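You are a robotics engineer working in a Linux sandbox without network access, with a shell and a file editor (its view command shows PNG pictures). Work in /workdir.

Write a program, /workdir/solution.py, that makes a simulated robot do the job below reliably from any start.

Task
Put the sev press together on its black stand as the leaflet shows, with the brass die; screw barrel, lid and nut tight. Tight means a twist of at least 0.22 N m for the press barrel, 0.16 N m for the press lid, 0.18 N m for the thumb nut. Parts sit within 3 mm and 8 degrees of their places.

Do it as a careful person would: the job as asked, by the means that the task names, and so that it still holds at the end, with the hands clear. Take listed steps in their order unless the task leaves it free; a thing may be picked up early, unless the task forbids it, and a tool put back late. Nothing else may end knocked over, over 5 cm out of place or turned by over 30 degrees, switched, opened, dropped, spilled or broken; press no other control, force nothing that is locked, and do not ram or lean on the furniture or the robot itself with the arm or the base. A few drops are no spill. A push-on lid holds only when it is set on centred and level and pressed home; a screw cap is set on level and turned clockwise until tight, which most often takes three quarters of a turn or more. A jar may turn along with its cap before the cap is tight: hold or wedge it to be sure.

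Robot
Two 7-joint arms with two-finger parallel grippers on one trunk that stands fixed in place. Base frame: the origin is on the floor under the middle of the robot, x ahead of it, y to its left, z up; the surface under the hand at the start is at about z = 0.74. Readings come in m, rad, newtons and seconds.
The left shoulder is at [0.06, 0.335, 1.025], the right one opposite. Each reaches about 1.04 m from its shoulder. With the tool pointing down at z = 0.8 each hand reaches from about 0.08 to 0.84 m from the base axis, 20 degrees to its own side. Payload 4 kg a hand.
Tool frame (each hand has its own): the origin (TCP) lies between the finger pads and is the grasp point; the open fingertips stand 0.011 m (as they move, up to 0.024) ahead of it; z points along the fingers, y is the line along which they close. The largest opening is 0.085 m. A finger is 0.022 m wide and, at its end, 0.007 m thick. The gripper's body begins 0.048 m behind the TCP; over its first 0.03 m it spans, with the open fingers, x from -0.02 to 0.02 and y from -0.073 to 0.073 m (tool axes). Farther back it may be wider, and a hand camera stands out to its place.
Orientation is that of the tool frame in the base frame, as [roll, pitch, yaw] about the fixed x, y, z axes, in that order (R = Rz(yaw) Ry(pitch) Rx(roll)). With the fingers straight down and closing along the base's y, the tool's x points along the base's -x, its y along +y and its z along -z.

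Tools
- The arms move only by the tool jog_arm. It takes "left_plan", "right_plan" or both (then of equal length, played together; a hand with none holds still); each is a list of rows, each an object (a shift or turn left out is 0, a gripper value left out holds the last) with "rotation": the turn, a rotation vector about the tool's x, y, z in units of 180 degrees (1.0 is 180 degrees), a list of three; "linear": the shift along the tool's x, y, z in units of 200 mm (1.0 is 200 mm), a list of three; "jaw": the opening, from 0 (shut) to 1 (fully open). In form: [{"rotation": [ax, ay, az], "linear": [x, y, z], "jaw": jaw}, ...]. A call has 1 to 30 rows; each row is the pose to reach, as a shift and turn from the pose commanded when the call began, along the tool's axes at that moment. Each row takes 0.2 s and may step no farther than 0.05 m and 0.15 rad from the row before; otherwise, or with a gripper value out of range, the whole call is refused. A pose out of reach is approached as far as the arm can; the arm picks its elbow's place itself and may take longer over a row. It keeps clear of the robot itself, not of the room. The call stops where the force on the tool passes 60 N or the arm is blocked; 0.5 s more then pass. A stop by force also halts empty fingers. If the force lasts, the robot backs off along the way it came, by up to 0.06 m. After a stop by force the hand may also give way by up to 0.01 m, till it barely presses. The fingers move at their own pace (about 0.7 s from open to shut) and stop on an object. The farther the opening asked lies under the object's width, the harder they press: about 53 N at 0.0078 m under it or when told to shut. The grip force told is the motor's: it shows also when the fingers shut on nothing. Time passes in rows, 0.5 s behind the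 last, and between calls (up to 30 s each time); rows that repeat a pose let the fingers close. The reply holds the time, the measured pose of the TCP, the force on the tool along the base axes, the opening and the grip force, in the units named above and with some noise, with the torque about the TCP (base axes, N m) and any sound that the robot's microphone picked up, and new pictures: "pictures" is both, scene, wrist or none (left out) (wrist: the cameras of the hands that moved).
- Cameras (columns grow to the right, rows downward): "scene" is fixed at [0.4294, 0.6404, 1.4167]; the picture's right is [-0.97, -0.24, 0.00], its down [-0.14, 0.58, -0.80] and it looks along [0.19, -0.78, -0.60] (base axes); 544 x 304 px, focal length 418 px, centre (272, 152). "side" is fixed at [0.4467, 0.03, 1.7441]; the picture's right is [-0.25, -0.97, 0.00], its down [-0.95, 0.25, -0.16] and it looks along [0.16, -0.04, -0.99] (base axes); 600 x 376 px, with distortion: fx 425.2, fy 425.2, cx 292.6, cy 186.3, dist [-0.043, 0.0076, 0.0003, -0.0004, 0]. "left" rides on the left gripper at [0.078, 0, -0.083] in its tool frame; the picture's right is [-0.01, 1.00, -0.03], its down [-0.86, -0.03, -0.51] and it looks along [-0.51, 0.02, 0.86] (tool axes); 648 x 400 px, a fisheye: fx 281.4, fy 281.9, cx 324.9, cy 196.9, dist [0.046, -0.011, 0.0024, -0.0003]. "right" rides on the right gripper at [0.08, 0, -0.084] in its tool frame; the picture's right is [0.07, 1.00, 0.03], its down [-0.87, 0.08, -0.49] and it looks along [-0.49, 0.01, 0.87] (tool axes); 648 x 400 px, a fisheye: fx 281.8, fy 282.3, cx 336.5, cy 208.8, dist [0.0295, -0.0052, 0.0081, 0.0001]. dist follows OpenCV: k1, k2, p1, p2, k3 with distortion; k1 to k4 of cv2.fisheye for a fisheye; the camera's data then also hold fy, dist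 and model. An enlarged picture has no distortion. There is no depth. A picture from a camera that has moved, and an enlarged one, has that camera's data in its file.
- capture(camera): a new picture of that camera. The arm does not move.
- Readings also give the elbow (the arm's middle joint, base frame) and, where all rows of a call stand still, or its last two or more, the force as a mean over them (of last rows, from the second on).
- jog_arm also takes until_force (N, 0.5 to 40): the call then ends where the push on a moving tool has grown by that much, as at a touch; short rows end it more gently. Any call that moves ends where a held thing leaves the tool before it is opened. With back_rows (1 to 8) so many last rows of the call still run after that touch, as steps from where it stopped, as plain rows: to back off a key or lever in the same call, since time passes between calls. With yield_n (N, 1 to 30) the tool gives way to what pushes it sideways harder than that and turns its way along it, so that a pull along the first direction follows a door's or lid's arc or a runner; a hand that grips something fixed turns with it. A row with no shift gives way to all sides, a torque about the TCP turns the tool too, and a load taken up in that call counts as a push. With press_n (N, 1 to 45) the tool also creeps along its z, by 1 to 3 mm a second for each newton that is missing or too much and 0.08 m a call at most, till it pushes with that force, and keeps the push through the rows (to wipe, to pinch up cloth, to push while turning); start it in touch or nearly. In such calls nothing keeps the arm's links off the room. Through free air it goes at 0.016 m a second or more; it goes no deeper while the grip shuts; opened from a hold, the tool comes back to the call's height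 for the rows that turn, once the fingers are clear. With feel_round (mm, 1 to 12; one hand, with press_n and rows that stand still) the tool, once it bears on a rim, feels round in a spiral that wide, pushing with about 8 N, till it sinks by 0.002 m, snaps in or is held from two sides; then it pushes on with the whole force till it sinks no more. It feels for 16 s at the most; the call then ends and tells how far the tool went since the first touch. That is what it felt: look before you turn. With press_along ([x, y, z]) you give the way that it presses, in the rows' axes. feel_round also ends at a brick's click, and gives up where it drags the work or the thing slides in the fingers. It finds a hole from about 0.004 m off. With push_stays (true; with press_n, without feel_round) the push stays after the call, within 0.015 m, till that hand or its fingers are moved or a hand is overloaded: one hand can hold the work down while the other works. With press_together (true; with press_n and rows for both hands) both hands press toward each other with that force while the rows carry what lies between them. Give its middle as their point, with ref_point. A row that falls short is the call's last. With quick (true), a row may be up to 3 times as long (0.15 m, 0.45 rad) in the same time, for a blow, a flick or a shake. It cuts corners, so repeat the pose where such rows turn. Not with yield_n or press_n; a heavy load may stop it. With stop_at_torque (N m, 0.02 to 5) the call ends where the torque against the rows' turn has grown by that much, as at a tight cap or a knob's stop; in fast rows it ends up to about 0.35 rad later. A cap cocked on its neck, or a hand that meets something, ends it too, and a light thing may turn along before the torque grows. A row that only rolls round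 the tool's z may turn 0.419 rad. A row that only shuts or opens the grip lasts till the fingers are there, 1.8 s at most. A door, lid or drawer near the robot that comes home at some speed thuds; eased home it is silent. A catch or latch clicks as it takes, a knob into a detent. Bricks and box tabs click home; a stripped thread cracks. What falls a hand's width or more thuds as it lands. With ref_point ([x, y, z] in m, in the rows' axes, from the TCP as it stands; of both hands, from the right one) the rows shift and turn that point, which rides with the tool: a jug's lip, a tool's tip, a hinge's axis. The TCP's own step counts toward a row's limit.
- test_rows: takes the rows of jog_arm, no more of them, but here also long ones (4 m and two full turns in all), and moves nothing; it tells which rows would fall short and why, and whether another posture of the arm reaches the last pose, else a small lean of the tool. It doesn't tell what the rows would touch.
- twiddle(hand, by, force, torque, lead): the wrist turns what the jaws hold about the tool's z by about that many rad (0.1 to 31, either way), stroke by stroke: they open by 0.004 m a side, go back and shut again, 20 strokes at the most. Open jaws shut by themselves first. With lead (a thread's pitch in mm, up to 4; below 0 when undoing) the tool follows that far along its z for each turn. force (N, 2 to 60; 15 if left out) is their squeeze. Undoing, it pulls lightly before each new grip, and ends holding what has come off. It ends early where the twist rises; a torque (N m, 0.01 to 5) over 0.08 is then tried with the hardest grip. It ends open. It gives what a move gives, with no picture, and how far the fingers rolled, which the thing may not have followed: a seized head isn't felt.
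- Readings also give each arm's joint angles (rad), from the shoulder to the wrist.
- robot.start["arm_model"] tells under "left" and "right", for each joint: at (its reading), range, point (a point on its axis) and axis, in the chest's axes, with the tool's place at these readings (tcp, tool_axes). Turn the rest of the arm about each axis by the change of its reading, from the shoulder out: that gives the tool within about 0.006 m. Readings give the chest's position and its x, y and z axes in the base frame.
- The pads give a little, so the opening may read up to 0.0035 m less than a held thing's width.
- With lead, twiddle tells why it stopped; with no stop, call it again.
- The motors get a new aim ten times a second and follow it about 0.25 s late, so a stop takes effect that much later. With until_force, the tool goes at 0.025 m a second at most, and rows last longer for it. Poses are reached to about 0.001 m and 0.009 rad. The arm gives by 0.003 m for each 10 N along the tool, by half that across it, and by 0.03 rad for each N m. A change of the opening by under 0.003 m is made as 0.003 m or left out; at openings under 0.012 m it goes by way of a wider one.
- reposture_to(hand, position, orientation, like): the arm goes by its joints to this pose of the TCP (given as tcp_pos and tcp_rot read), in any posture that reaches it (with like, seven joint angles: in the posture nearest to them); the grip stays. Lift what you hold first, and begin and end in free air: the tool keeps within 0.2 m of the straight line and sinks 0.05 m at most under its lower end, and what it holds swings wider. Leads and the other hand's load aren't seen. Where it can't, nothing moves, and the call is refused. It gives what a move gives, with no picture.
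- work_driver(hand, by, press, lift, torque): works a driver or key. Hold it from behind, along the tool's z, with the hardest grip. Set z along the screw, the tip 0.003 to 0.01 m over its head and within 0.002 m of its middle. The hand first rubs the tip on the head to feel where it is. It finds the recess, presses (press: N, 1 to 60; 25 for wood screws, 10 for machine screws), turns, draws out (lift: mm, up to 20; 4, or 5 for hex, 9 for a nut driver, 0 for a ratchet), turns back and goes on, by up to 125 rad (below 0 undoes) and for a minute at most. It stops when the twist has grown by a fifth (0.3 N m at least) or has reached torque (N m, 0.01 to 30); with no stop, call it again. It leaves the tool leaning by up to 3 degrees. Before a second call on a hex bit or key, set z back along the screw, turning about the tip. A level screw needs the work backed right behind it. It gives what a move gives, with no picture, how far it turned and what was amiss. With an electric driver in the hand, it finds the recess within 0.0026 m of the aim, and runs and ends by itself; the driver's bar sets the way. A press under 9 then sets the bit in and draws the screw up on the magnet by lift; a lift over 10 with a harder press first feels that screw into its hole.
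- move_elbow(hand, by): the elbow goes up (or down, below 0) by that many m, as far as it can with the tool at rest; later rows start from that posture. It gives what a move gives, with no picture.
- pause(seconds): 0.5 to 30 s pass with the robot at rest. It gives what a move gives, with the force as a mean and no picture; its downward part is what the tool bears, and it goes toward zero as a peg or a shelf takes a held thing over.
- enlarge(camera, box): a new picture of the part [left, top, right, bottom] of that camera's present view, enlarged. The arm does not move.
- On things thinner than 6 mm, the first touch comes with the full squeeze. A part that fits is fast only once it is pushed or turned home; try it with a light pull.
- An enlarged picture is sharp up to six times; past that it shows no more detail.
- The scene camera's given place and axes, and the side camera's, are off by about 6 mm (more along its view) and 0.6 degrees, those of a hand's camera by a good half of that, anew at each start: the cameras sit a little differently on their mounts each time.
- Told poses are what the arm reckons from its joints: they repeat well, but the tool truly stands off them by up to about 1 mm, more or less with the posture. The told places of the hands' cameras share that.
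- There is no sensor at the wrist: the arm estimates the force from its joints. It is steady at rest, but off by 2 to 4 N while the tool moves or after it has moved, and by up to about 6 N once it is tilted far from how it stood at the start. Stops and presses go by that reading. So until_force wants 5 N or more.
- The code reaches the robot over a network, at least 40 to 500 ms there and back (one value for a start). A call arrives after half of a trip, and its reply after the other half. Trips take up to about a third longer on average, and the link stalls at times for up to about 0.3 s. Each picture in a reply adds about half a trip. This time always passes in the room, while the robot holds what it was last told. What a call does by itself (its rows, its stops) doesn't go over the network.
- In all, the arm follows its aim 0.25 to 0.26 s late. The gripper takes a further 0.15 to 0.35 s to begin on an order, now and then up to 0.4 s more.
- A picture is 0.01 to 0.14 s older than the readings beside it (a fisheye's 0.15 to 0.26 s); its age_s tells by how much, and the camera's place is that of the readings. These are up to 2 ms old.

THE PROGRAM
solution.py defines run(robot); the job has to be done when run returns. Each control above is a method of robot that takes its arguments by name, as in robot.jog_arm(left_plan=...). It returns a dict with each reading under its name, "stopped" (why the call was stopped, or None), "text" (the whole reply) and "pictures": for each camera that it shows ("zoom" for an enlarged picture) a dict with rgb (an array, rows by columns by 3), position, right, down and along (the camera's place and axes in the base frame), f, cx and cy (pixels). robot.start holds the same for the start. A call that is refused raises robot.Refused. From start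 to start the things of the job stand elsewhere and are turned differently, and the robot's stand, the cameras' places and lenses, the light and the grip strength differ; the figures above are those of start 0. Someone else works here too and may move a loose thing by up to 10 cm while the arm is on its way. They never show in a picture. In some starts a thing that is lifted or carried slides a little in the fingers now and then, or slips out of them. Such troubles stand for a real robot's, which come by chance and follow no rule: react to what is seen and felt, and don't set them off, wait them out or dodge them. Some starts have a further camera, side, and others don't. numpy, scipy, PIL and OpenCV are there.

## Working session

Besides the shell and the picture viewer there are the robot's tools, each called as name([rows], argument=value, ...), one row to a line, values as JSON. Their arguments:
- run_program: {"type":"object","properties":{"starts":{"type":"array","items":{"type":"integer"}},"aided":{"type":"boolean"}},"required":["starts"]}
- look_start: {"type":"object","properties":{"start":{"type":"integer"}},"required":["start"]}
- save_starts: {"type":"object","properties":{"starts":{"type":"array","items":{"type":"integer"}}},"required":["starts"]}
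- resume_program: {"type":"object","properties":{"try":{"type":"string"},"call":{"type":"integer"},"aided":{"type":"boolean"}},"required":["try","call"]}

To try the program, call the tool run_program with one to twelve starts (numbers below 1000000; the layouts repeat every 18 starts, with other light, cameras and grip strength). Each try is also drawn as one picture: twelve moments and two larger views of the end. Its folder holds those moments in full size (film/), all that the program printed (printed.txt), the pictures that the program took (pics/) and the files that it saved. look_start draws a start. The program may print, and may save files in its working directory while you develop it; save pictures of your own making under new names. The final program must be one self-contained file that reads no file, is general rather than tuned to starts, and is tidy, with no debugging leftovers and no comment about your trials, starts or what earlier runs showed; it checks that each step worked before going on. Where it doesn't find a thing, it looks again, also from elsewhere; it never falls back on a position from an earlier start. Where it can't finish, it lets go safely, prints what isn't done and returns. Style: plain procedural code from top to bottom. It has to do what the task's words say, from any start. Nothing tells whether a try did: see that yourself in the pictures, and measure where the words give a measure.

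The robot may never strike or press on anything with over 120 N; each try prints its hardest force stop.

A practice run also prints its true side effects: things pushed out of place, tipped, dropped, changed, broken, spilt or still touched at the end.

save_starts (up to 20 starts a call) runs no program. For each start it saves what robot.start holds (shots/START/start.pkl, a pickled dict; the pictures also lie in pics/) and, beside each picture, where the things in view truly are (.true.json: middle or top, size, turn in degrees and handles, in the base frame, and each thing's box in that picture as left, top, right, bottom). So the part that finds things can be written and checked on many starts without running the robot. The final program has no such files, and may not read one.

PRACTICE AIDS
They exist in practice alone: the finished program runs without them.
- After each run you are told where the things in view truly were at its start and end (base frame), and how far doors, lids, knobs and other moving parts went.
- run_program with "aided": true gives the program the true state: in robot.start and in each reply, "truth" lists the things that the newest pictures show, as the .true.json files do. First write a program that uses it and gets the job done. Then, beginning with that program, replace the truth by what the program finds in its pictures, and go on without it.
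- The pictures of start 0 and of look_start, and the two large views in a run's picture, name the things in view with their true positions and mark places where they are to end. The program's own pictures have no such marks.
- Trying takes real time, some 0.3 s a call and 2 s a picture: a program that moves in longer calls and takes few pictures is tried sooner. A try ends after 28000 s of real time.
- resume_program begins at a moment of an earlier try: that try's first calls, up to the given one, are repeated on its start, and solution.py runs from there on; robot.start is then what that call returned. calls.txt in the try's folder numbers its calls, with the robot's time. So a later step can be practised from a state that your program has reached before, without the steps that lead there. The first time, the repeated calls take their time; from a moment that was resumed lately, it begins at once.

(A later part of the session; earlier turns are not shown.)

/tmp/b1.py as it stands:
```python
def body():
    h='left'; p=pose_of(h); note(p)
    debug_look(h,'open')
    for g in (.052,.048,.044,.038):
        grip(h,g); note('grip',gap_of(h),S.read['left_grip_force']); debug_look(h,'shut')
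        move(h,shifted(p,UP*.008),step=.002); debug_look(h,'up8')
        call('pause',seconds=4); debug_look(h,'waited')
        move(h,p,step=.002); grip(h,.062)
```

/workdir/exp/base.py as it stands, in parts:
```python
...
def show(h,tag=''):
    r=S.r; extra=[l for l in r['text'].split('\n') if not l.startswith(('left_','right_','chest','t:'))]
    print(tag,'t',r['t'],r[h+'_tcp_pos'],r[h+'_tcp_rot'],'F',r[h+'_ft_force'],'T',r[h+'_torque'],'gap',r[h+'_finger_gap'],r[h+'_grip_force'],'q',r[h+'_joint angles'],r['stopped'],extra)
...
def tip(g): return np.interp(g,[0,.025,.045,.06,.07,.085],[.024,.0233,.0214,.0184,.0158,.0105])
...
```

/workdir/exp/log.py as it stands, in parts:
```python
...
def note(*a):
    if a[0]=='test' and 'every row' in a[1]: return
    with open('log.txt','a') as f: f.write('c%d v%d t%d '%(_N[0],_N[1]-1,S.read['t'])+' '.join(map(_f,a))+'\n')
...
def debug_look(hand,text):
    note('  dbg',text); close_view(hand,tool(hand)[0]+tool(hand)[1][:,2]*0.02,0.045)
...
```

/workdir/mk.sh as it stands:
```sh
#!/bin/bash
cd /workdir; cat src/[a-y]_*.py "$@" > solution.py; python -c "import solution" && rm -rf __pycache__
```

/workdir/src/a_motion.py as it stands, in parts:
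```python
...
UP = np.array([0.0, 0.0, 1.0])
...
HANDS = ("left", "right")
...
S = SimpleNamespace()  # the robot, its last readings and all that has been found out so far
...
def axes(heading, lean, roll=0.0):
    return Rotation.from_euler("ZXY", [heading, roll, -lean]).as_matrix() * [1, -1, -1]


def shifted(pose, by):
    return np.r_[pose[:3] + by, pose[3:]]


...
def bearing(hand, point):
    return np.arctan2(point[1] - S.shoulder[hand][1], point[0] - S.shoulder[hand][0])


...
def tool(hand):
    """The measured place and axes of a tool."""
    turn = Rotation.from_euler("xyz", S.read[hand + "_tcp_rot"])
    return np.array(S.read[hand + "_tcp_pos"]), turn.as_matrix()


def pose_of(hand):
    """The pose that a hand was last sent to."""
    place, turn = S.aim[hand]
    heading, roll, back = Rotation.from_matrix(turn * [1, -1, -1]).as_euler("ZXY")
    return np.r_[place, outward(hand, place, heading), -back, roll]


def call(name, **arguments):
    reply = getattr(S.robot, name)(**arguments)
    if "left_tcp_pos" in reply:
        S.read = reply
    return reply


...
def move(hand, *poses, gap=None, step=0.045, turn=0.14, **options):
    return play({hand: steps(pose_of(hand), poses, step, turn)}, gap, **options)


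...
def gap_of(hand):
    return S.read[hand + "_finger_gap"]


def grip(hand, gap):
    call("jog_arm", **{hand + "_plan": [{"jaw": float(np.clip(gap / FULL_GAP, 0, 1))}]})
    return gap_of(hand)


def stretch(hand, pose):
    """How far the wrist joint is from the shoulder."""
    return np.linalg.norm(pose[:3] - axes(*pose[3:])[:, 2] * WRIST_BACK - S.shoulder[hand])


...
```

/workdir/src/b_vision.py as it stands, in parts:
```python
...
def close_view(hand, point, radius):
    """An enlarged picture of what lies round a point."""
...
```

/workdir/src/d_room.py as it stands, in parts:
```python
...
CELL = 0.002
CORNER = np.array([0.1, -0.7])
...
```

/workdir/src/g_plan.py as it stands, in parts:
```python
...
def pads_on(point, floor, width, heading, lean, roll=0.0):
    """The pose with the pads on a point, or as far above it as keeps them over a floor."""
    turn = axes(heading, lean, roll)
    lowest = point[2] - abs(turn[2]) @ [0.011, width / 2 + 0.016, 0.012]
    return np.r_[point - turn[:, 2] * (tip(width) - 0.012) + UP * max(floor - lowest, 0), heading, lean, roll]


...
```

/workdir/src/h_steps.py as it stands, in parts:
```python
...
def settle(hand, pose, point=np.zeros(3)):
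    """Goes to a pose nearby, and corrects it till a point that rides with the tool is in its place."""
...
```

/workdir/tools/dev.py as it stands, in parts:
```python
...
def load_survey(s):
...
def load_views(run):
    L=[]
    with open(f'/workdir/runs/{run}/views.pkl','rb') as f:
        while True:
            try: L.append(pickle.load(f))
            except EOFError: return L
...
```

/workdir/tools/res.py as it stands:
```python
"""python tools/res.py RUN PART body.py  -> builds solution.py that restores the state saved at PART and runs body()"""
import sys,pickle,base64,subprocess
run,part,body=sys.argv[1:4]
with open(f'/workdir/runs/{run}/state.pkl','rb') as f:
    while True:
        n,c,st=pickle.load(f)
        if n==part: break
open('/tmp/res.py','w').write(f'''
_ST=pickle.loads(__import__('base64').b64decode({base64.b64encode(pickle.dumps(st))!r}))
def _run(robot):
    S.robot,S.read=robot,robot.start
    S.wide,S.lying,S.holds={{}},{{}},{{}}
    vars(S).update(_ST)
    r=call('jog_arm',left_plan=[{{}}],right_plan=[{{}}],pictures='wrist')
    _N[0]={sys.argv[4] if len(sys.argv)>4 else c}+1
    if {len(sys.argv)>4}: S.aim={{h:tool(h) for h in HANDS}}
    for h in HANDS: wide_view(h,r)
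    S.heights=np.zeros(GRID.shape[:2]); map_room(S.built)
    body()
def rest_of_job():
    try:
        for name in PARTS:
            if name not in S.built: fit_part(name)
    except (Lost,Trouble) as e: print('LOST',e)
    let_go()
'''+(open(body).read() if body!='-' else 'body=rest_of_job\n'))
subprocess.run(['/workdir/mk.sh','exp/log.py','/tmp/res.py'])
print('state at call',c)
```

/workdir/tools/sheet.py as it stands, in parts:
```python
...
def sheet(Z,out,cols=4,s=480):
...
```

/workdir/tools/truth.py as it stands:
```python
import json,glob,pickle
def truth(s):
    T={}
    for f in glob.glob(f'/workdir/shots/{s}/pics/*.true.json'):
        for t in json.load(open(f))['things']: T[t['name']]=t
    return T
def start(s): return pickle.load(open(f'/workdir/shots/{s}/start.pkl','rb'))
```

```bash
cd /workdir && sed -i "s/if a\[0\]=='test' and/if str(a[0])=='test' and/" exp/log.py && python tools/res.py 022_start3 ring /tmp/b1.py 117; cat tools/sheet.py; cat > tools/show.py <<'EOF'
"""python tools/show.py RUN cols size v1 v2 a-b ..."""
exec(open('/workdir/tools/dev.py').read())
L=load_views(sys.argv[1]); cols,size=int(sys.argv[2]),int(sys.argv[3]); ids=[]
for a in sys.argv[4:]:
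    ids+=list(range(int(a.split('-')[0]),int(a.split('-')[-1])+1))
ims=[]
for i in ids:
    if i>=len(L): break
    im=(cv2.imdecode(L[i]['rgb'],1)**.7*5.3).clip(0,255).astype('u1'); k=size/max(im.shape[:2]); im=cv2.resize(im,None,fx=k,fy=k,interpolation=cv2.INTER_AREA)
    o=np.zeros((size,size,3),'u1'); o[:im.shape[0],:im.shape[1]]=im[:size,:size]; cv2.putText(o,str(i),(3,14),0,.5,(255,255,0),1); ims.append(o)
while len(ims)%cols: ims.append(ims[0]*0)
cv2.imwrite('/tmp/o.png',np.vstack([np.hstack(ims[i:i+cols]) for i in range(0,len(ims),cols)])[...,::-1])
EOF
```

```text
state at call 98
import pickle,cv2,numpy as np,sys
def sheet(Z,out,cols=4,s=480):
    rows=[]
    for r in range(0,len(Z),cols):
        ims=[]
        for lab,im in Z[r:r+cols]:
            f=s/max(im.shape);im=cv2.resize(im,None,fx=f,fy=f,interpolation=cv2.INTER_AREA)
            if im.ndim==2: im=np.dstack([im]*3)
            cv2.putText(im,lab,(3,14),0,.5,(255,255,0)); ims.append(im)
        M=np.zeros((max(i.shape[0] for i in ims),min(cols,len(Z))*s,3),'u1')
        for k,im in enumerate(ims): M[:im.shape[0],k*s:k*s+im.shape[1]]=im
        rows.append(M)
    cv2.imwrite(out,np.vstack(rows)[...,::-1])
if __name__=='__main__':
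    L=pickle.load(open(sys.argv[1]+'/log.pkl','rb'))
    Z=[(f"{i} {c['tag']}",c['rgb']) for i,c in enumerate(L) if c['tag']]
    if len(sys.argv)>4: Z=eval(sys.argv[4])
    sheet(Z,'/tmp/a.png',int(sys.argv[2]),int(sys.argv[3]))
```

resume_program(try="022_start3", call=117, aided=true)

```text
start 3: the program ran to its end; ended at 359 s after 34 calls; force stops 0; side effects: sp seal is still touched; picture: runs/024_start3/film.png
truly, at the start (base frame, m): fine sev die middle [0.457, -0.198, 0.744], turned -30.0 degrees; sealing ring middle [0.482, 0.077, 0.743], turned -146.0 degrees; press plunger middle [0.522, -0.288, 0.817], turned 155.0 degrees; rubber buffer middle [0.656, -0.326, 0.746], turned -65.0 degrees; press handle middle [0.656, -0.168, 0.748], turned -90.0 degrees; steel washer middle [0.662, 0.323, 0.754], turned -56.0 degrees; press barrel middle [0.696, 0.165, 0.768], turned 129.0 degrees; press lid middle [0.497, -0.095, 0.748], turned -123.0 degrees; thumb nut middle [0.468, 0.153, 0.745], turned 156.0 degrees; star die middle [0.525, 0.206, 0.744], turned -148.0 degrees; ribbon die middle [0.511, 0.288, 0.744], turned -77.0 degrees; wide spacer middle [0.537, 0.4, 0.751], turned -151.0 degrees; washer rest middle [0.662, 0.323, 0.746], turned -56.0 degrees; narrow spacer middle [0.634, 0.417, 0.745], turned -81.0 degrees; end collar middle [0.552, 0.489, 0.743], turned -82.0 degrees; knurled nut middle [0.747, 0.382, 0.744], turned -58.0 degrees
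truly, at the end (base frame, m): fine sev die middle [0.667, 0.005, 0.823], turned 18.0 degrees; sealing ring middle [0.481, 0.078, 0.751], turned -146.0 degrees; press plunger middle [0.522, -0.288, 0.817], turned 155.0 degrees; rubber buffer middle [0.656, -0.326, 0.746], turned -65.0 degrees; press handle middle [0.656, -0.168, 0.748], turned -90.0 degrees; steel washer middle [0.662, 0.323, 0.754], turned -56.0 degrees; press barrel middle [0.696, 0.165, 0.768], turned 129.0 degrees; press lid middle [0.497, -0.095, 0.748], turned -123.0 degrees; thumb nut middle [0.468, 0.153, 0.745], turned 156.0 degrees; star die middle [0.525, 0.206, 0.744], turned -148.0 degrees; ribbon die middle [0.511, 0.288, 0.744], turned -77.0 degrees; washer rest middle [0.662, 0.323, 0.746], turned -56.0 degrees; wide spacer middle [0.537, 0.4, 0.751], turned -151.0 degrees; narrow spacer middle [0.634, 0.417, 0.745], turned -81.0 degrees; knurled nut middle [0.747, 0.382, 0.744], turned -58.0 degrees; end collar middle [0.552, 0.489, 0.743], turned -82.0 degrees
```

```bash
cd /workdir && R=$(ls runs | tail -1); grep -v dbg runs/$R/log.txt | cut -c1-150; python tools/show.py $R 5 280 2-14
```

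```text
c118 v0 t307    true ring [0.482, 0.077, 0.743] 0 -146
c118 v1 t307 [0.4808 0.0761 0.7615 -0.5458 0.148 0.0016]
c120 v2 t309 grip 0.0528 1.1
c121 v3 t309    true ring [0.481, 0.077, 0.743] 0 -146
c128 v5 t320 grip 0.0488 0.6
c129 v6 t320    true ring [0.482, 0.077, 0.743] 1 -146
c131 v7 t321    true ring [0.482, 0.077, 0.743] 0 -146
c133 v8 t326    true ring [0.482, 0.077, 0.743] 1 -146
c136 v8 t331 grip 0.0444 0.1
c137 v9 t331    true ring [0.482, 0.078, 0.743] 0 -146
c139 v10 t333    true ring [0.482, 0.077, 0.743] 0 -146
c144 v11 t344 grip 0.0384 0.6
c145 v12 t344    true ring [0.482, 0.078, 0.743] 0 -146
c147 v13 t346    true ring [0.482, 0.077, 0.744] 2 -146
c149 v14 t351    true ring [0.482, 0.077, 0.745] 2 -146
c151 v14 t359 end real 57 cpu 2
```

View /tmp/o.png

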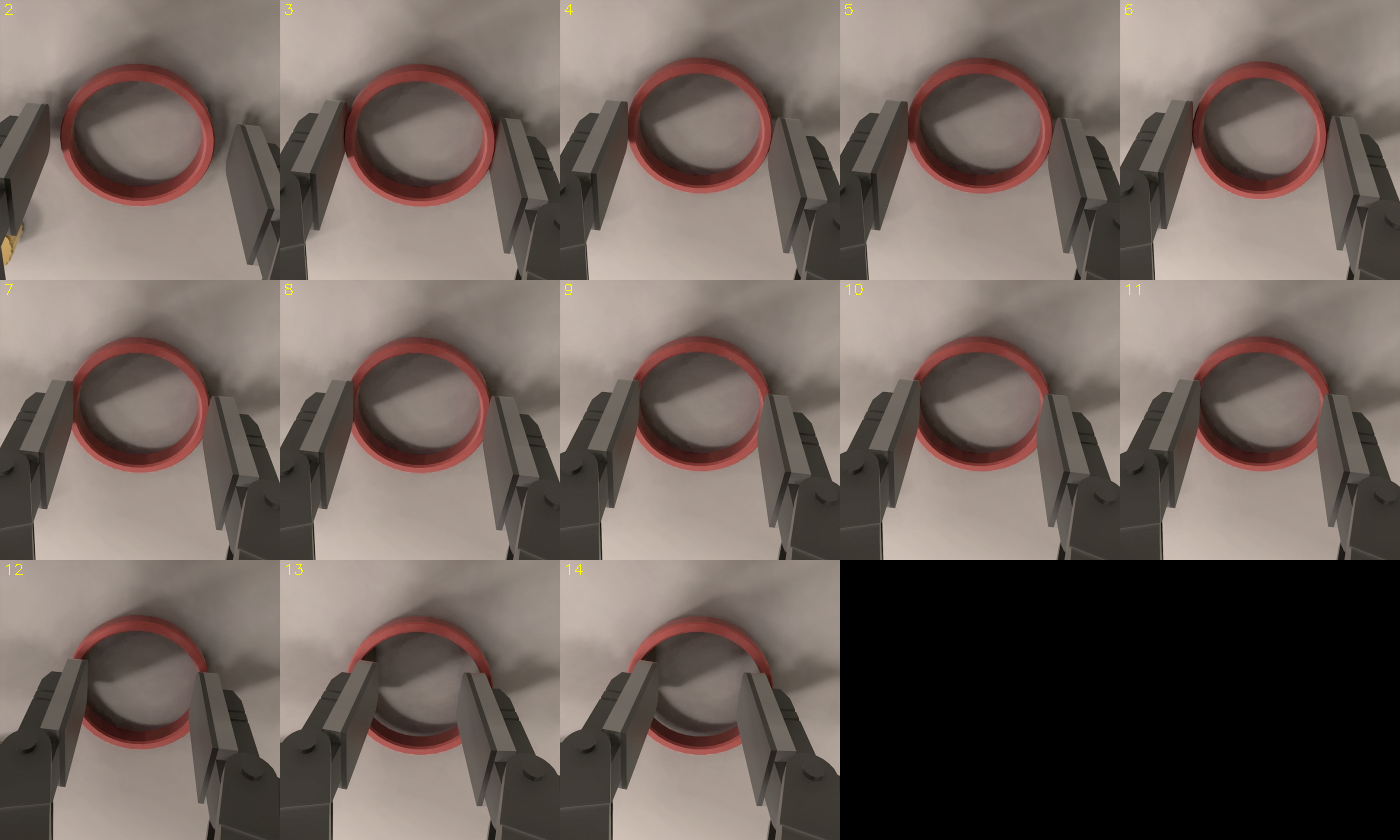

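```bash
cd /workdir && cat > /tmp/b1.py <<'EOF'
def body():
    h='left'; p=pose_of(h); note(p)
    for g in (.044,.038,.030):
        grip(h,g); note('grip',gap_of(h),S.read['left_grip_force']); debug_look(h,'shut')
        move(h,shifted(p,UP*.02),step=.004); debug_look(h,'up8')
        call('pause',seconds=4); debug_look(h,'waited')
        if _TRUTH['ring']['centre'][2]>.75: move(h,shifted(p,UP*.002),step=.004)
        grip(h,.066); move(h,p,step=.004)
    c=np.array(_TRUTH['ring']['centre']); y=axes(p[3],0.05)[:,1]
    q=pads_on(c+y*.025,S.table+.003,.003,p[3],0.05)
    move(h,shifted(p,UP*.03),shifted(q,UP*.03)); grip(h,.016); move(h,q,q,step=.005); debug_look(h,'wall open')
    grip(h,0.001); note('grip',gap_of(h),S.read['left_grip_force']); debug_look(h,'wall shut')
    move(h,shifted(q,UP*.02),step=.004); close_view(h,c+UP*.02,.045)
EOF
python tools/res.py 022_start3 ring /tmp/b1.py 117
```

```text
state at call 98
```

resume_program(try="022_start3", call=117, aided=true)

```text
start 3: the program ran to its end; ended at 349 s after 33 calls; force stops 0; side effects: none; picture: runs/025_start3/film.png
truly, at the start (base frame, m): fine sev die middle [0.457, -0.198, 0.744], turned -30.0 degrees; sealing ring middle [0.482, 0.077, 0.743], turned -146.0 degrees; press plunger middle [0.522, -0.288, 0.817], turned 155.0 degrees; rubber buffer middle [0.656, -0.326, 0.746], turned -65.0 degrees; press handle middle [0.656, -0.168, 0.748], turned -90.0 degrees; steel washer middle [0.662, 0.323, 0.754], turned -56.0 degrees; press barrel middle [0.696, 0.165, 0.768], turned 129.0 degrees; press lid middle [0.497, -0.095, 0.748], turned -123.0 degrees; thumb nut middle [0.468, 0.153, 0.745], turned 156.0 degrees; star die middle [0.525, 0.206,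 0.744], turned -148.0 degrees; ribbon die middle [0.511, 0.288, 0.744], turned -77.0 degrees; wide spacer middle [0.537, 0.4, 0.751], turned -151.0 degrees; washer rest middle [0.662, 0.323, 0.746], turned -56.0 degrees; narrow spacer middle [0.634, 0.417, 0.745], turned -81.0 degrees; end collar middle [0.552, 0.489, 0.743], turned -82.0 degrees; knurled nut middle [0.747, 0.382, 0.744], turned -58.0 degrees
truly, at the end (base frame, m): fine sev die middle [0.667, 0.005, 0.823], turned 18.0 degrees; sealing ring middle [0.48, 0.107, 0.743], turned -145.0 degrees; press plunger middle [0.522, -0.288, 0.817], turned 155.0 degrees; rubber buffer middle [0.656, -0.326, 0.746], turned -65.0 degrees; press handle middle [0.656, -0.168, 0.748], turned -90.0 degrees; steel washer middle [0.662, 0.323, 0.754], turned -56.0 degrees; press barrel middle [0.696, 0.165, 0.768], turned 129.0 degrees; press lid middle [0.497, -0.095, 0.748], turned -123.0 degrees; thumb nut middle [0.468, 0.153, 0.745], turned 156.0 degrees; star die middle [0.525, 0.206, 0.744], turned -148.0 degrees; ribbon die middle [0.511, 0.288, 0.744], turned -77.0 degrees; washer rest middle [0.662, 0.323, 0.746], turned -56.0 degrees; wide spacer middle [0.537, 0.4, 0.751], turned -151.0 degrees; narrow spacer middle [0.634, 0.417, 0.745], turned -81.0 degrees; knurled nut middle [0.747, 0.382, 0.744], turned -58.0 degrees; end collar middle [0.552, 0.489, 0.743], turned -82.0 degrees
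```

```bash
cd /workdir && R=$(ls runs | tail -1); grep -v dbg runs/$R/log.txt | cut -c1-150; python tools/show.py $R 6 240 2-14
```

```text
c118 v0 t307    true ring [0.482, 0.077, 0.743] 0 -146
c118 v1 t307 [0.4808 0.0761 0.7615 -0.5458 0.148 0.0016]
c119 v1 t309 grip 0.0452 1.9
c120 v2 t309    true ring [0.481, 0.076, 0.743] 0 -146
c122 v3 t311    true ring [0.481, 0.077, 0.743] 0 -146
c127 v4 t320 grip 0.0388 2.1
c128 v5 t320    true ring [0.481, 0.076, 0.743] 0 -146
c130 v6 t322    true ring [0.482, 0.078, 0.743] 0 -146
c135 v7 t332 grip 0.032 3.4
c136 v8 t332    true ring [0.481, 0.076, 0.743] 0 -147
c137 v8 t333    >> ['stopped in row 3 (left hand): the held thing left the tool; the commanded pose is now the measured one']
c138 v9 t333    true ring [0.481, 0.109, 0.743] 0 -143
c146 v11 t345    true ring [0.481, 0.11, 0.743] 0 -143
c147 v11 t347 grip 0.006 23.4
c148 v12 t347    true ring [0.481, 0.109, 0.743] 0 -144
c150 v13 t349    true ring [0.48, 0.107, 0.743] 1 -145
c150 v13 t349 end real 43 cpu 2
```

View /tmp/o.png

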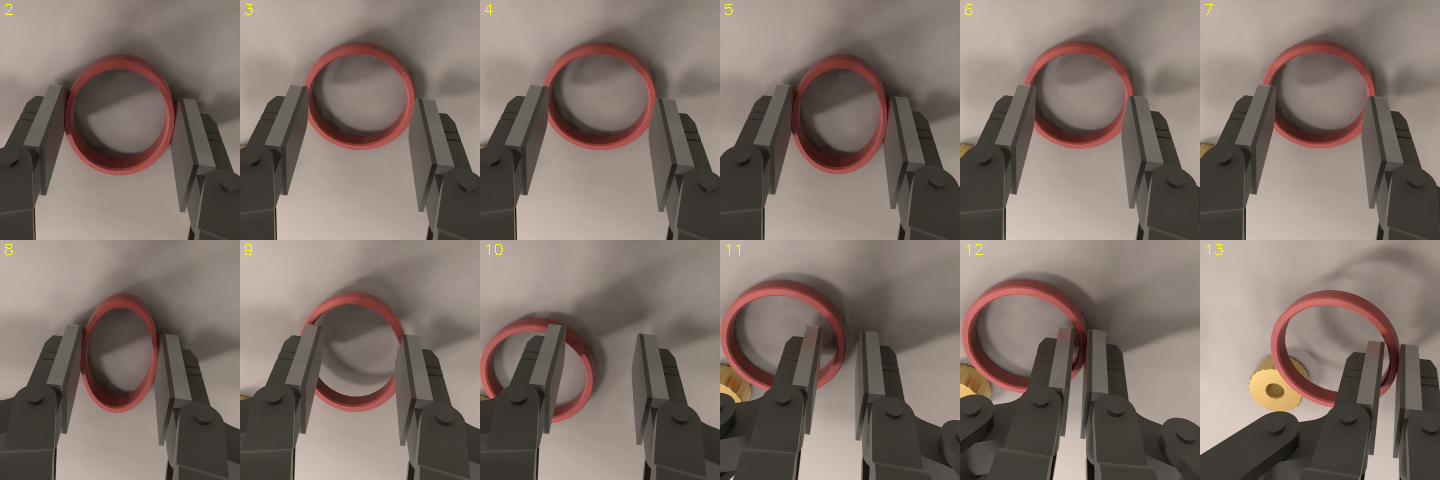

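```bash
cd /workdir && grep -n -A8 "^def grip\|^def move\|^def tip" exp/base.py | cut -c1-220; cat > /tmp/b1.py <<'EOF'
def tr():
    call('capture',camera='left'); return np.array(_TRUTH['ring']['centre'])
def body():
    h='left'; p=pose_of(h); move(h,shifted(p,UP*.04))
    for wall,dz,g,lean,dh in ((0,.003,.052,.15,0),(0,.003,.0505,.15,.2),(0,.0003,.052,0,0),(0,.0003,.048,0,0),(0,.0055,.050,0,0),(1,.0003,.001,0,0),(1,.003,.0045,0,0),(1,.003,0,0,.2),(1,.003,0.001,0.15,.1)):
        c=tr(); R=axes(p[3]+dh,lean)
        q=np.r_[np.r_[c[:2],S.table+dz]+R[:,1]*.0237*wall-R[:,2]*tip(.006 if wall else g),p[3]+dh,lean,0]
        move(h,shifted(q,UP*.02),gap=.02 if wall else .062); settle(h,q)
        grip(h,g); a=gap_of(h),S.read['left_grip_force'],round(tool(h)[0][2]-q[2],4)
        move(h,shifted(q,UP*.025)); out=[round((tr()[2]-c[2])*1e3),round(S.read['t'],1)]
        call('pause',seconds=3); out+=[round((tr()[2]-c[2])*1e3),_TRUTH['ring']['tilt']]
        note('trial',wall,dz,g,lean,dh,a,out)
        if _TRUTH['ring']['centre'][2]>.75: move(h,shifted(q,UP*.002),step=.008)
        grip(h,.02 if wall else .062); move(h,shifted(q,UP*.04))
EOF
python tools/res.py 022_start3 ring /tmp/b1.py 117
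```

```text
32:def move(h,*way,jaw=None,step=0.045,turn=0.14,**kw):
33-    ps=rows_to(h,way,step,turn)
34-    while ps:
35-        r=note(S.robot.jog_arm(**{h+'_plan':plan(h,ps[:20],jaw)},**kw)); ps=ps[20:]
36-        if r['stopped']: print('STOP',r['stopped']); break
37-    return r
38-def jog(h,rows,**kw): return note(S.robot.jog_arm(**{h+'_plan':rows},**kw))
39:def grip(h,w,n=1): return jog(h,[{'jaw':float(np.clip(w/0.085,0,1))}]*n)
40-def show(h,tag=''):
41-    r=S.r; extra=[l for l in r['text'].split('\n') if not l.startswith(('left_','right_','chest','t:'))]
42-    print(tag,'t',r['t'],r[h+'_tcp_pos'],r[h+'_tcp_rot'],'F',r[h+'_ft_force'],'T',r[h+'_torque'],'gap',r[h+'_finger_gap'],r[h+'_grip_force'],'q',r[h+'_joint angles'],r['stopped'],extra)
43-def project(c,P):
44-    X=(np.asarray(P,float)-c['position'])@np.array([c['right'],c['down'],c['along']]).T
45-    if c.get('model')=='fisheye':
46-        r=np.hypot(X[...,0],X[...,1])+1e-12; t=np.arctan2(r,X[...,2]); k=c['dist']
47-        s=t*(1+k[0]*t**2+k[1]*t**4+k[2]*t**6+k[3]*t**8)/r
--
87:def move(h,*way,jaw=None,step=0.045,turn=0.14,**kw):
88-    ps=rows_to(h,way,step,turn)
89-    while ps:
90-        r=note(S.robot.jog_arm(**{h+'_plan':plan(h,ps[:30],jaw)},**kw)); ps=ps[30:]
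91-        if r['stopped']: break
92-    return r
93-def exact(h,p,R):
94-    for k in range(4):
95-        move(h,(p,R))
--
97:def tip(g): return np.interp(g,[0,.025,.045,.06,.07,.085],[.024,.0233,.0214,.0184,.0158,.0105])
98-CMD={}
99-def cmd(h):
100-    if h not in CMD: CMD[h]=pose(h)
101-    return CMD[h]
102-def rows_to(h,way,step=0.045,turn=0.14):
103-    p,R=cmd(h); out=[]
104-    for q,Q in way:
105-        q=np.array(q,float); w=Rot.from_matrix(Q@R.T).as_rotvec()
--
116:def move(h,*way,jaw=None,step=0.045,turn=0.14,**kw):
117-    ps=rows_to(h,way,step,turn)
118-    while ps:
119-        r=note(S.robot.jog_arm(**{h+'_plan':plan(h,ps[:30],jaw)},**kw)); CMD[h]=ps[:30][-1]; ps=ps[30:]
120-        e=np.linalg.norm(CMD[h][0]-pose(h)[0]); a=Rot.from_matrix(CMD[h][1]@pose(h)[1].T).magnitude()
121-        if r['stopped'] or 'press_n' in kw: CMD[h]=pose(h); break
122-        if e>.004 or a>.03: print('OFF',e,a,r['text'].split('\n')[-1]); CMD[h]=pose(h)
123-    return r
124-def exact(h,p,R):
state at call 98
```

resume_program(try="022_start3", call=117, aided=true)

```text
start 3: the program ran to its end; ended at 424 s after 114 calls; force stops 0; side effects: none; picture: runs/026_start3/film.png
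truly, at the start (base frame, m): fine sev die middle [0.457, -0.198, 0.744], turned -30.0 degrees; sealing ring middle [0.482, 0.077, 0.743], turned -146.0 degrees; press plunger middle [0.522, -0.288, 0.817], turned 155.0 degrees; rubber buffer middle [0.656, -0.326, 0.746], turned -65.0 degrees; press handle middle [0.656, -0.168, 0.748], turned -90.0 degrees; steel washer middle [0.662, 0.323, 0.754], turned -56.0 degrees; press barrel middle [0.696, 0.165, 0.768], turned 129.0 degrees; press lid middle [0.497, -0.095, 0.748], turned -123.0 degrees; thumb nut middle [0.468, 0.153, 0.745], turned 156.0 degrees; star die middle [0.525, 0.206, 0.744], turned -148.0 degrees; ribbon die middle [0.511, 0.288, 0.744], turned -77.0 degrees; wide spacer middle [0.537, 0.4, 0.751], turned -151.0 degrees; washer rest middle [0.662, 0.323, 0.746], turned -56.0 degrees; narrow spacer middle [0.634, 0.417, 0.745], turned -81.0 degrees; end collar middle [0.552, 0.489, 0.743], turned -82.0 degrees; knurled nut middle [0.747, 0.382, 0.744], turned -58.0 degrees
truly, at the end (base frame, m): fine sev die middle [0.667, 0.005, 0.823], turned 18.0 degrees; sealing ring middle [0.481, 0.087, 0.743], turned -141.0 degrees; press plunger middle [0.522, -0.288, 0.817], turned 155.0 degrees; rubber buffer middle [0.656, -0.326, 0.746], turned -65.0 degrees; press handle middle [0.656, -0.168, 0.748], turned -90.0 degrees; steel washer middle [0.662, 0.323, 0.754], turned -56.0 degrees; press barrel middle [0.696, 0.165, 0.768], turned 129.0 degrees; press lid middle [0.497, -0.095, 0.748], turned -123.0 degrees; thumb nut middle [0.468, 0.153, 0.745], turned 156.0 degrees; star die middle [0.525, 0.206, 0.744], turned -148.0 degrees; ribbon die middle [0.511, 0.288, 0.744], turned -77.0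 degrees; washer rest middle [0.662, 0.323, 0.746], turned -56.0 degrees; wide spacer middle [0.537, 0.4, 0.751], turned -151.0 degrees; narrow spacer middle [0.634, 0.417, 0.745], turned -81.0 degrees; knurled nut middle [0.747, 0.382, 0.744], turned -58.0 degrees; end collar middle [0.552, 0.489, 0.743], turned -82.0 degrees
```

```bash
cd /workdir && R=$(ls runs | tail -1); grep -v "dbg\|settle" runs/$R/log.txt | cut -c1-150
```

```text
c118 v0 t307    true ring [0.482, 0.077, 0.743] 0 -146
c130 v1 t319 trial 0 0.003 0.052 0.15 0 (0.0524, 1.5, np.float64(-0.0008)) [22, 316.1, 0, 0]
c143 v1 t333 trial 0 0.003 0.0505 0.15 0.2 (0.05, 1.5, np.float64(-0.0004)) [0, 329.4, 0, 0]
c156 v1 t346 trial 0 0.0003 0.052 0 0 (0.0528, 1.1, np.float64(-0.0004)) [0, 342.8, 0, 0]
c167 v1 t357 trial 0 0.0003 0.048 0 0 (0.0488, 1.3, np.float64(0.0)) [18, 354.1, 0, 0]
c180 v1 t370 trial 0 0.0055 0.05 0 0 (0.0504, 0.6, np.float64(0.0014)) [0, 367.1, 0, 0]
c190 v1 t381 trial 1 0.0003 0.001 0 0 (0.006, 22.9, np.float64(-0.0001)) [25, 377.9, 25, 0]
c202 v1 t393 trial 1 0.003 0.0045 0 0 (0.006, 4.2, np.float64(-0.0001)) [25, 390.1, 25, 0]
c216 v1 t408 trial 1 0.003 0 0 0.2 (0.0056, 22.5, np.float64(0.0006)) [24, 404.9, 24, 0]
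c228 v1 t421 trial 1 0.003 0.001 0.15 0.1 (0.006, 23.0, np.float64(-0.0003)) [25, 417.3, 25, 1]
c231 v1 t424 end real 99 cpu 1
```

```bash
cd /workdir && cat > /tmp/t11.py <<'EOF'
exec(open('tools/dev.py').read())
C=pickle.load(open('/tmp/stands2.pkl','rb'))
def need(h,P):
    best=9
    for lean in np.arange(0,.5,.025):
        for dh in np.arange(-1.6,1.61,.2):
          for sd in (1,-1):
            hd=bearing(h,P)+dh; R=axes(hd,lean)
            if stretch(h,np.r_[P+sd*R[:,1]*.0237-R[:,2]*.024,hd,lean,0])<.722: return round(lean,3)
    return 9
for s in range(18):
    T=truth(s); st=C[s][0]; r=np.array(T['sealing ring']['centre'])
    print(s,st,r,[(h[0],float(need(h,r+UP*.03)),float(need(h,st+UP*.044))) for h in HANDS])
EOF
python /tmp/t11.py
```

```text
0 [ 0.69 -0.06  0.82] [ 0.78 -0.19  0.74] [('l', 9.0, 0.125), ('r', 0.0, 0.0)]
1 [0.67 0.06 0.82] [0.5  0.08 0.74] [('l', 0.0, 0.0), ('r', 0.0, 0.0)]
2 [0.68 0.03 0.8 ] [0.7  0.18 0.74] [('l', 0.0, 0.0), ('r', 0.3, 0.0)]
3 [0.66 0.   0.81] [0.48 0.08 0.74] [('l', 0.0, 0.0), ('r', 0.0, 0.0)]
4 [0.62 0.1  0.8 ] [0.5  0.04 0.74] [('l', 0.0, 0.0), ('r', 0.0, 0.0)]
5 [ 0.69 -0.01  0.8 ] [ 0.59 -0.16  0.74] [('l', 0.0, 0.0), ('r', 0.0, 0.0)]
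6 [0.71 0.06 0.8 ] [ 0.53 -0.14  0.74] [('l', 0.0, 0.0), ('r', 0.0, 0.125)]
7 [ 0.64 -0.    0.82] [0.4  0.07 0.75] [('l', 0.0, 0.0), ('r', 0.0, 0.0)]
8 [0.74 0.01 0.83] [ 0.61 -0.26  0.75] [('l', 0.275, 0.15), ('r', 0.0, 0.2)]
9 [0.68 0.06 0.81] [0.55 0.1  0.74] [('l', 0.0, 0.0), ('r', 0.0, 0.05)]
10 [0.7  0.06 0.82] [0.62 0.11 0.75] [('l', 0.0, 0.0), ('r', 0.0, 0.15)]
11 [0.68 0.1  0.81] [ 0.51 -0.03  0.74] [('l', 0.0, 0.0), ('r', 0.0, 0.15)]
12 [0.65 0.11 0.82] [0.63 0.38 0.74] [('l', 0.0, 0.0), ('r', 9.0, 0.075)]
13 [0.67 0.08 0.81] [0.77 0.22 0.74] [('l', 0.0, 0.0), ('r', 9.0, 0.1)]
14 [ 0.66 -0.05  0.81] [ 0.74 -0.19  0.74] [('l', 0.425, 0.0), ('r', 0.0, 0.0)]
15 [ 0.67 -0.02  0.82] [0.79 0.07 0.74] [('l', 0.15, 0.0), ('r', 0.35, 0.0)]
16 [0.64 0.06 0.82] [0.46 0.1  0.75] [('l', 0.0, 0.0), ('r', 0.0, 0.0)]
17 [0.66 0.13 0.81] [0.49 0.21 0.74] [('l', 0.0, 0.0), ('r', 0.0, 0.15)]
```

```bash
cd /workdir && grep -h -B3 -A3 "fell short" runs/022_start8/log.txt | cut -c1-200| head -24; grep -h -B3 "fell short" runs/022_start16/log.txt | cut -c1-200; cat > /tmp/t12.py <<'EOF'
exec(open('tools/dev.py').read())
ims=[]
for s in range(18):
    vs=load_survey(s); free=S.heights==0
    ys=[CORNER[1]+CELL*np.argmax(free[int((x-CORNER[0])/CELL)]) for x in (.35,.4,.5,.6,.7,.8)]
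    print(s,np.array(ys))
    ims.append((str(s),np.asarray(cv2.imread(f'shots/{s}/pics/000_scene.png'))[...,::-1].copy()))
sheet(ims[:9],'/tmp/o.png',3,480)
EOF
python /tmp/t12.py
```

```text
c102 v57 t273   dbg on die
c104 v58 t275   dbg opened
c106 v59 t279   dbg wiggled
c110 v60 t286 TROUBLE the right arm fell short
c112 v60 t292    ELBOW [0.065, 0.458, 1.4259] [0.2188, -0.3041, 1.414]
c113 v62 t296    ELBOW [0.276, 0.49, 1.3492] [0.349, -0.2651, 1.3232]
c115 v68 t301 guess ring 0 [0.6251 -0.2317 0.7534] 0.8861 0.8861
--
c139 v73 t354   dbg on die
c141 v74 t356   dbg opened
c143 v75 t360   dbg wiggled
c147 v76 t367 TROUBLE the right arm fell short
c149 v76 t374    ELBOW [0.07, 0.4851, 1.4161] [0.2311, -0.3102, 1.409]
c150 v78 t376    ELBOW [0.278, 0.495, 1.3449] [0.3559, -0.2692, 1.317]
c152 v84 t381 guess ring 0 [0.6329 -0.2206 0.7514] 0.892 0.892
--
c180 v92 t439    ELBOW [0.092, 0.4512, 1.4268] [0.439, -0.1931, 1.145]
c181 v92 t441    ELBOW [0.092, 0.4512, 1.4268] [0.4209, -0.291, 1.2368]
c182 v92 t443    ELBOW [0.092, 0.4512, 1.4268] [0.366, -0.2969, 1.311]
c182 v92 t443 TROUBLE the right arm fell short
c183 v92 t448    ELBOW [0.092, 0.4512, 1.4268] [0.063, -0.359, 1.4449]
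c184 v92 t450    ELBOW [0.0741, 0.5081, 1.4059] [0.239, -0.314, 1.4052]
c185 v94 t453    ELBOW [0.2789, 0.5021, 1.3411] [0.3611, -0.2751, 1.3141]
--
c106 v58 t264   dbg opened
c108 v59 t267   dbg wiggled
c112 v60 t273    ELBOW [0.4121, 0.4639, 1.2129] [0.062, -0.358, 1.4448]
c112 v60 t273 TROUBLE the left arm fell short
0 [-0.62 -0.63 -0.64 -0.65 -0.66 -0.67]
1 [-0.53 -0.53 -0.53 -0.53 -0.53 -0.53]
2 [-0.58 -0.58 -0.57 -0.56 -0.55 -0.55]
3 [-0.58 -0.58 -0.59 -0.59 -0.59 -0.59]
4 [-0.49 -0.49 -0.49 -0.49 -0.49 -0.49]
5 [-0.6 -0.6 -0.6 -0.6 -0.6 -0.6]
6 [-0.57 -0.57 -0.56 -0.55 -0.54 -0.53]
7 [-0.59 -0.59 -0.59 -0.59 -0.58 -0.59]
8 [-0.6  -0.6  -0.59 -0.59 -0.58 -0.58]
9 [-0.51 -0.52 -0.53 -0.53 -0.54 -0.54]
10 [-0.52 -0.52 -0.52 -0.53 -0.53 -0.54]
11 [-0.53 -0.51 -0.52 -0.51 -0.5  -0.49]
12 [-0.47 -0.47 -0.48 -0.48 -0.48 -0.49]
13 [-0.54 -0.53 -0.53 -0.52 -0.51 -0.5 ]
14 [-0.63 -0.63 -0.64 -0.64 -0.64 -0.64]
15 [-0.62 -0.62 -0.61 -0.61 -0.61 -0.6 ]
16 [-0.51 -0.53 -0.53 -0.53 -0.53 -0.54]
17 [-0.47 -0.48 -0.47 -0.47 -0.46 -0.45]
```

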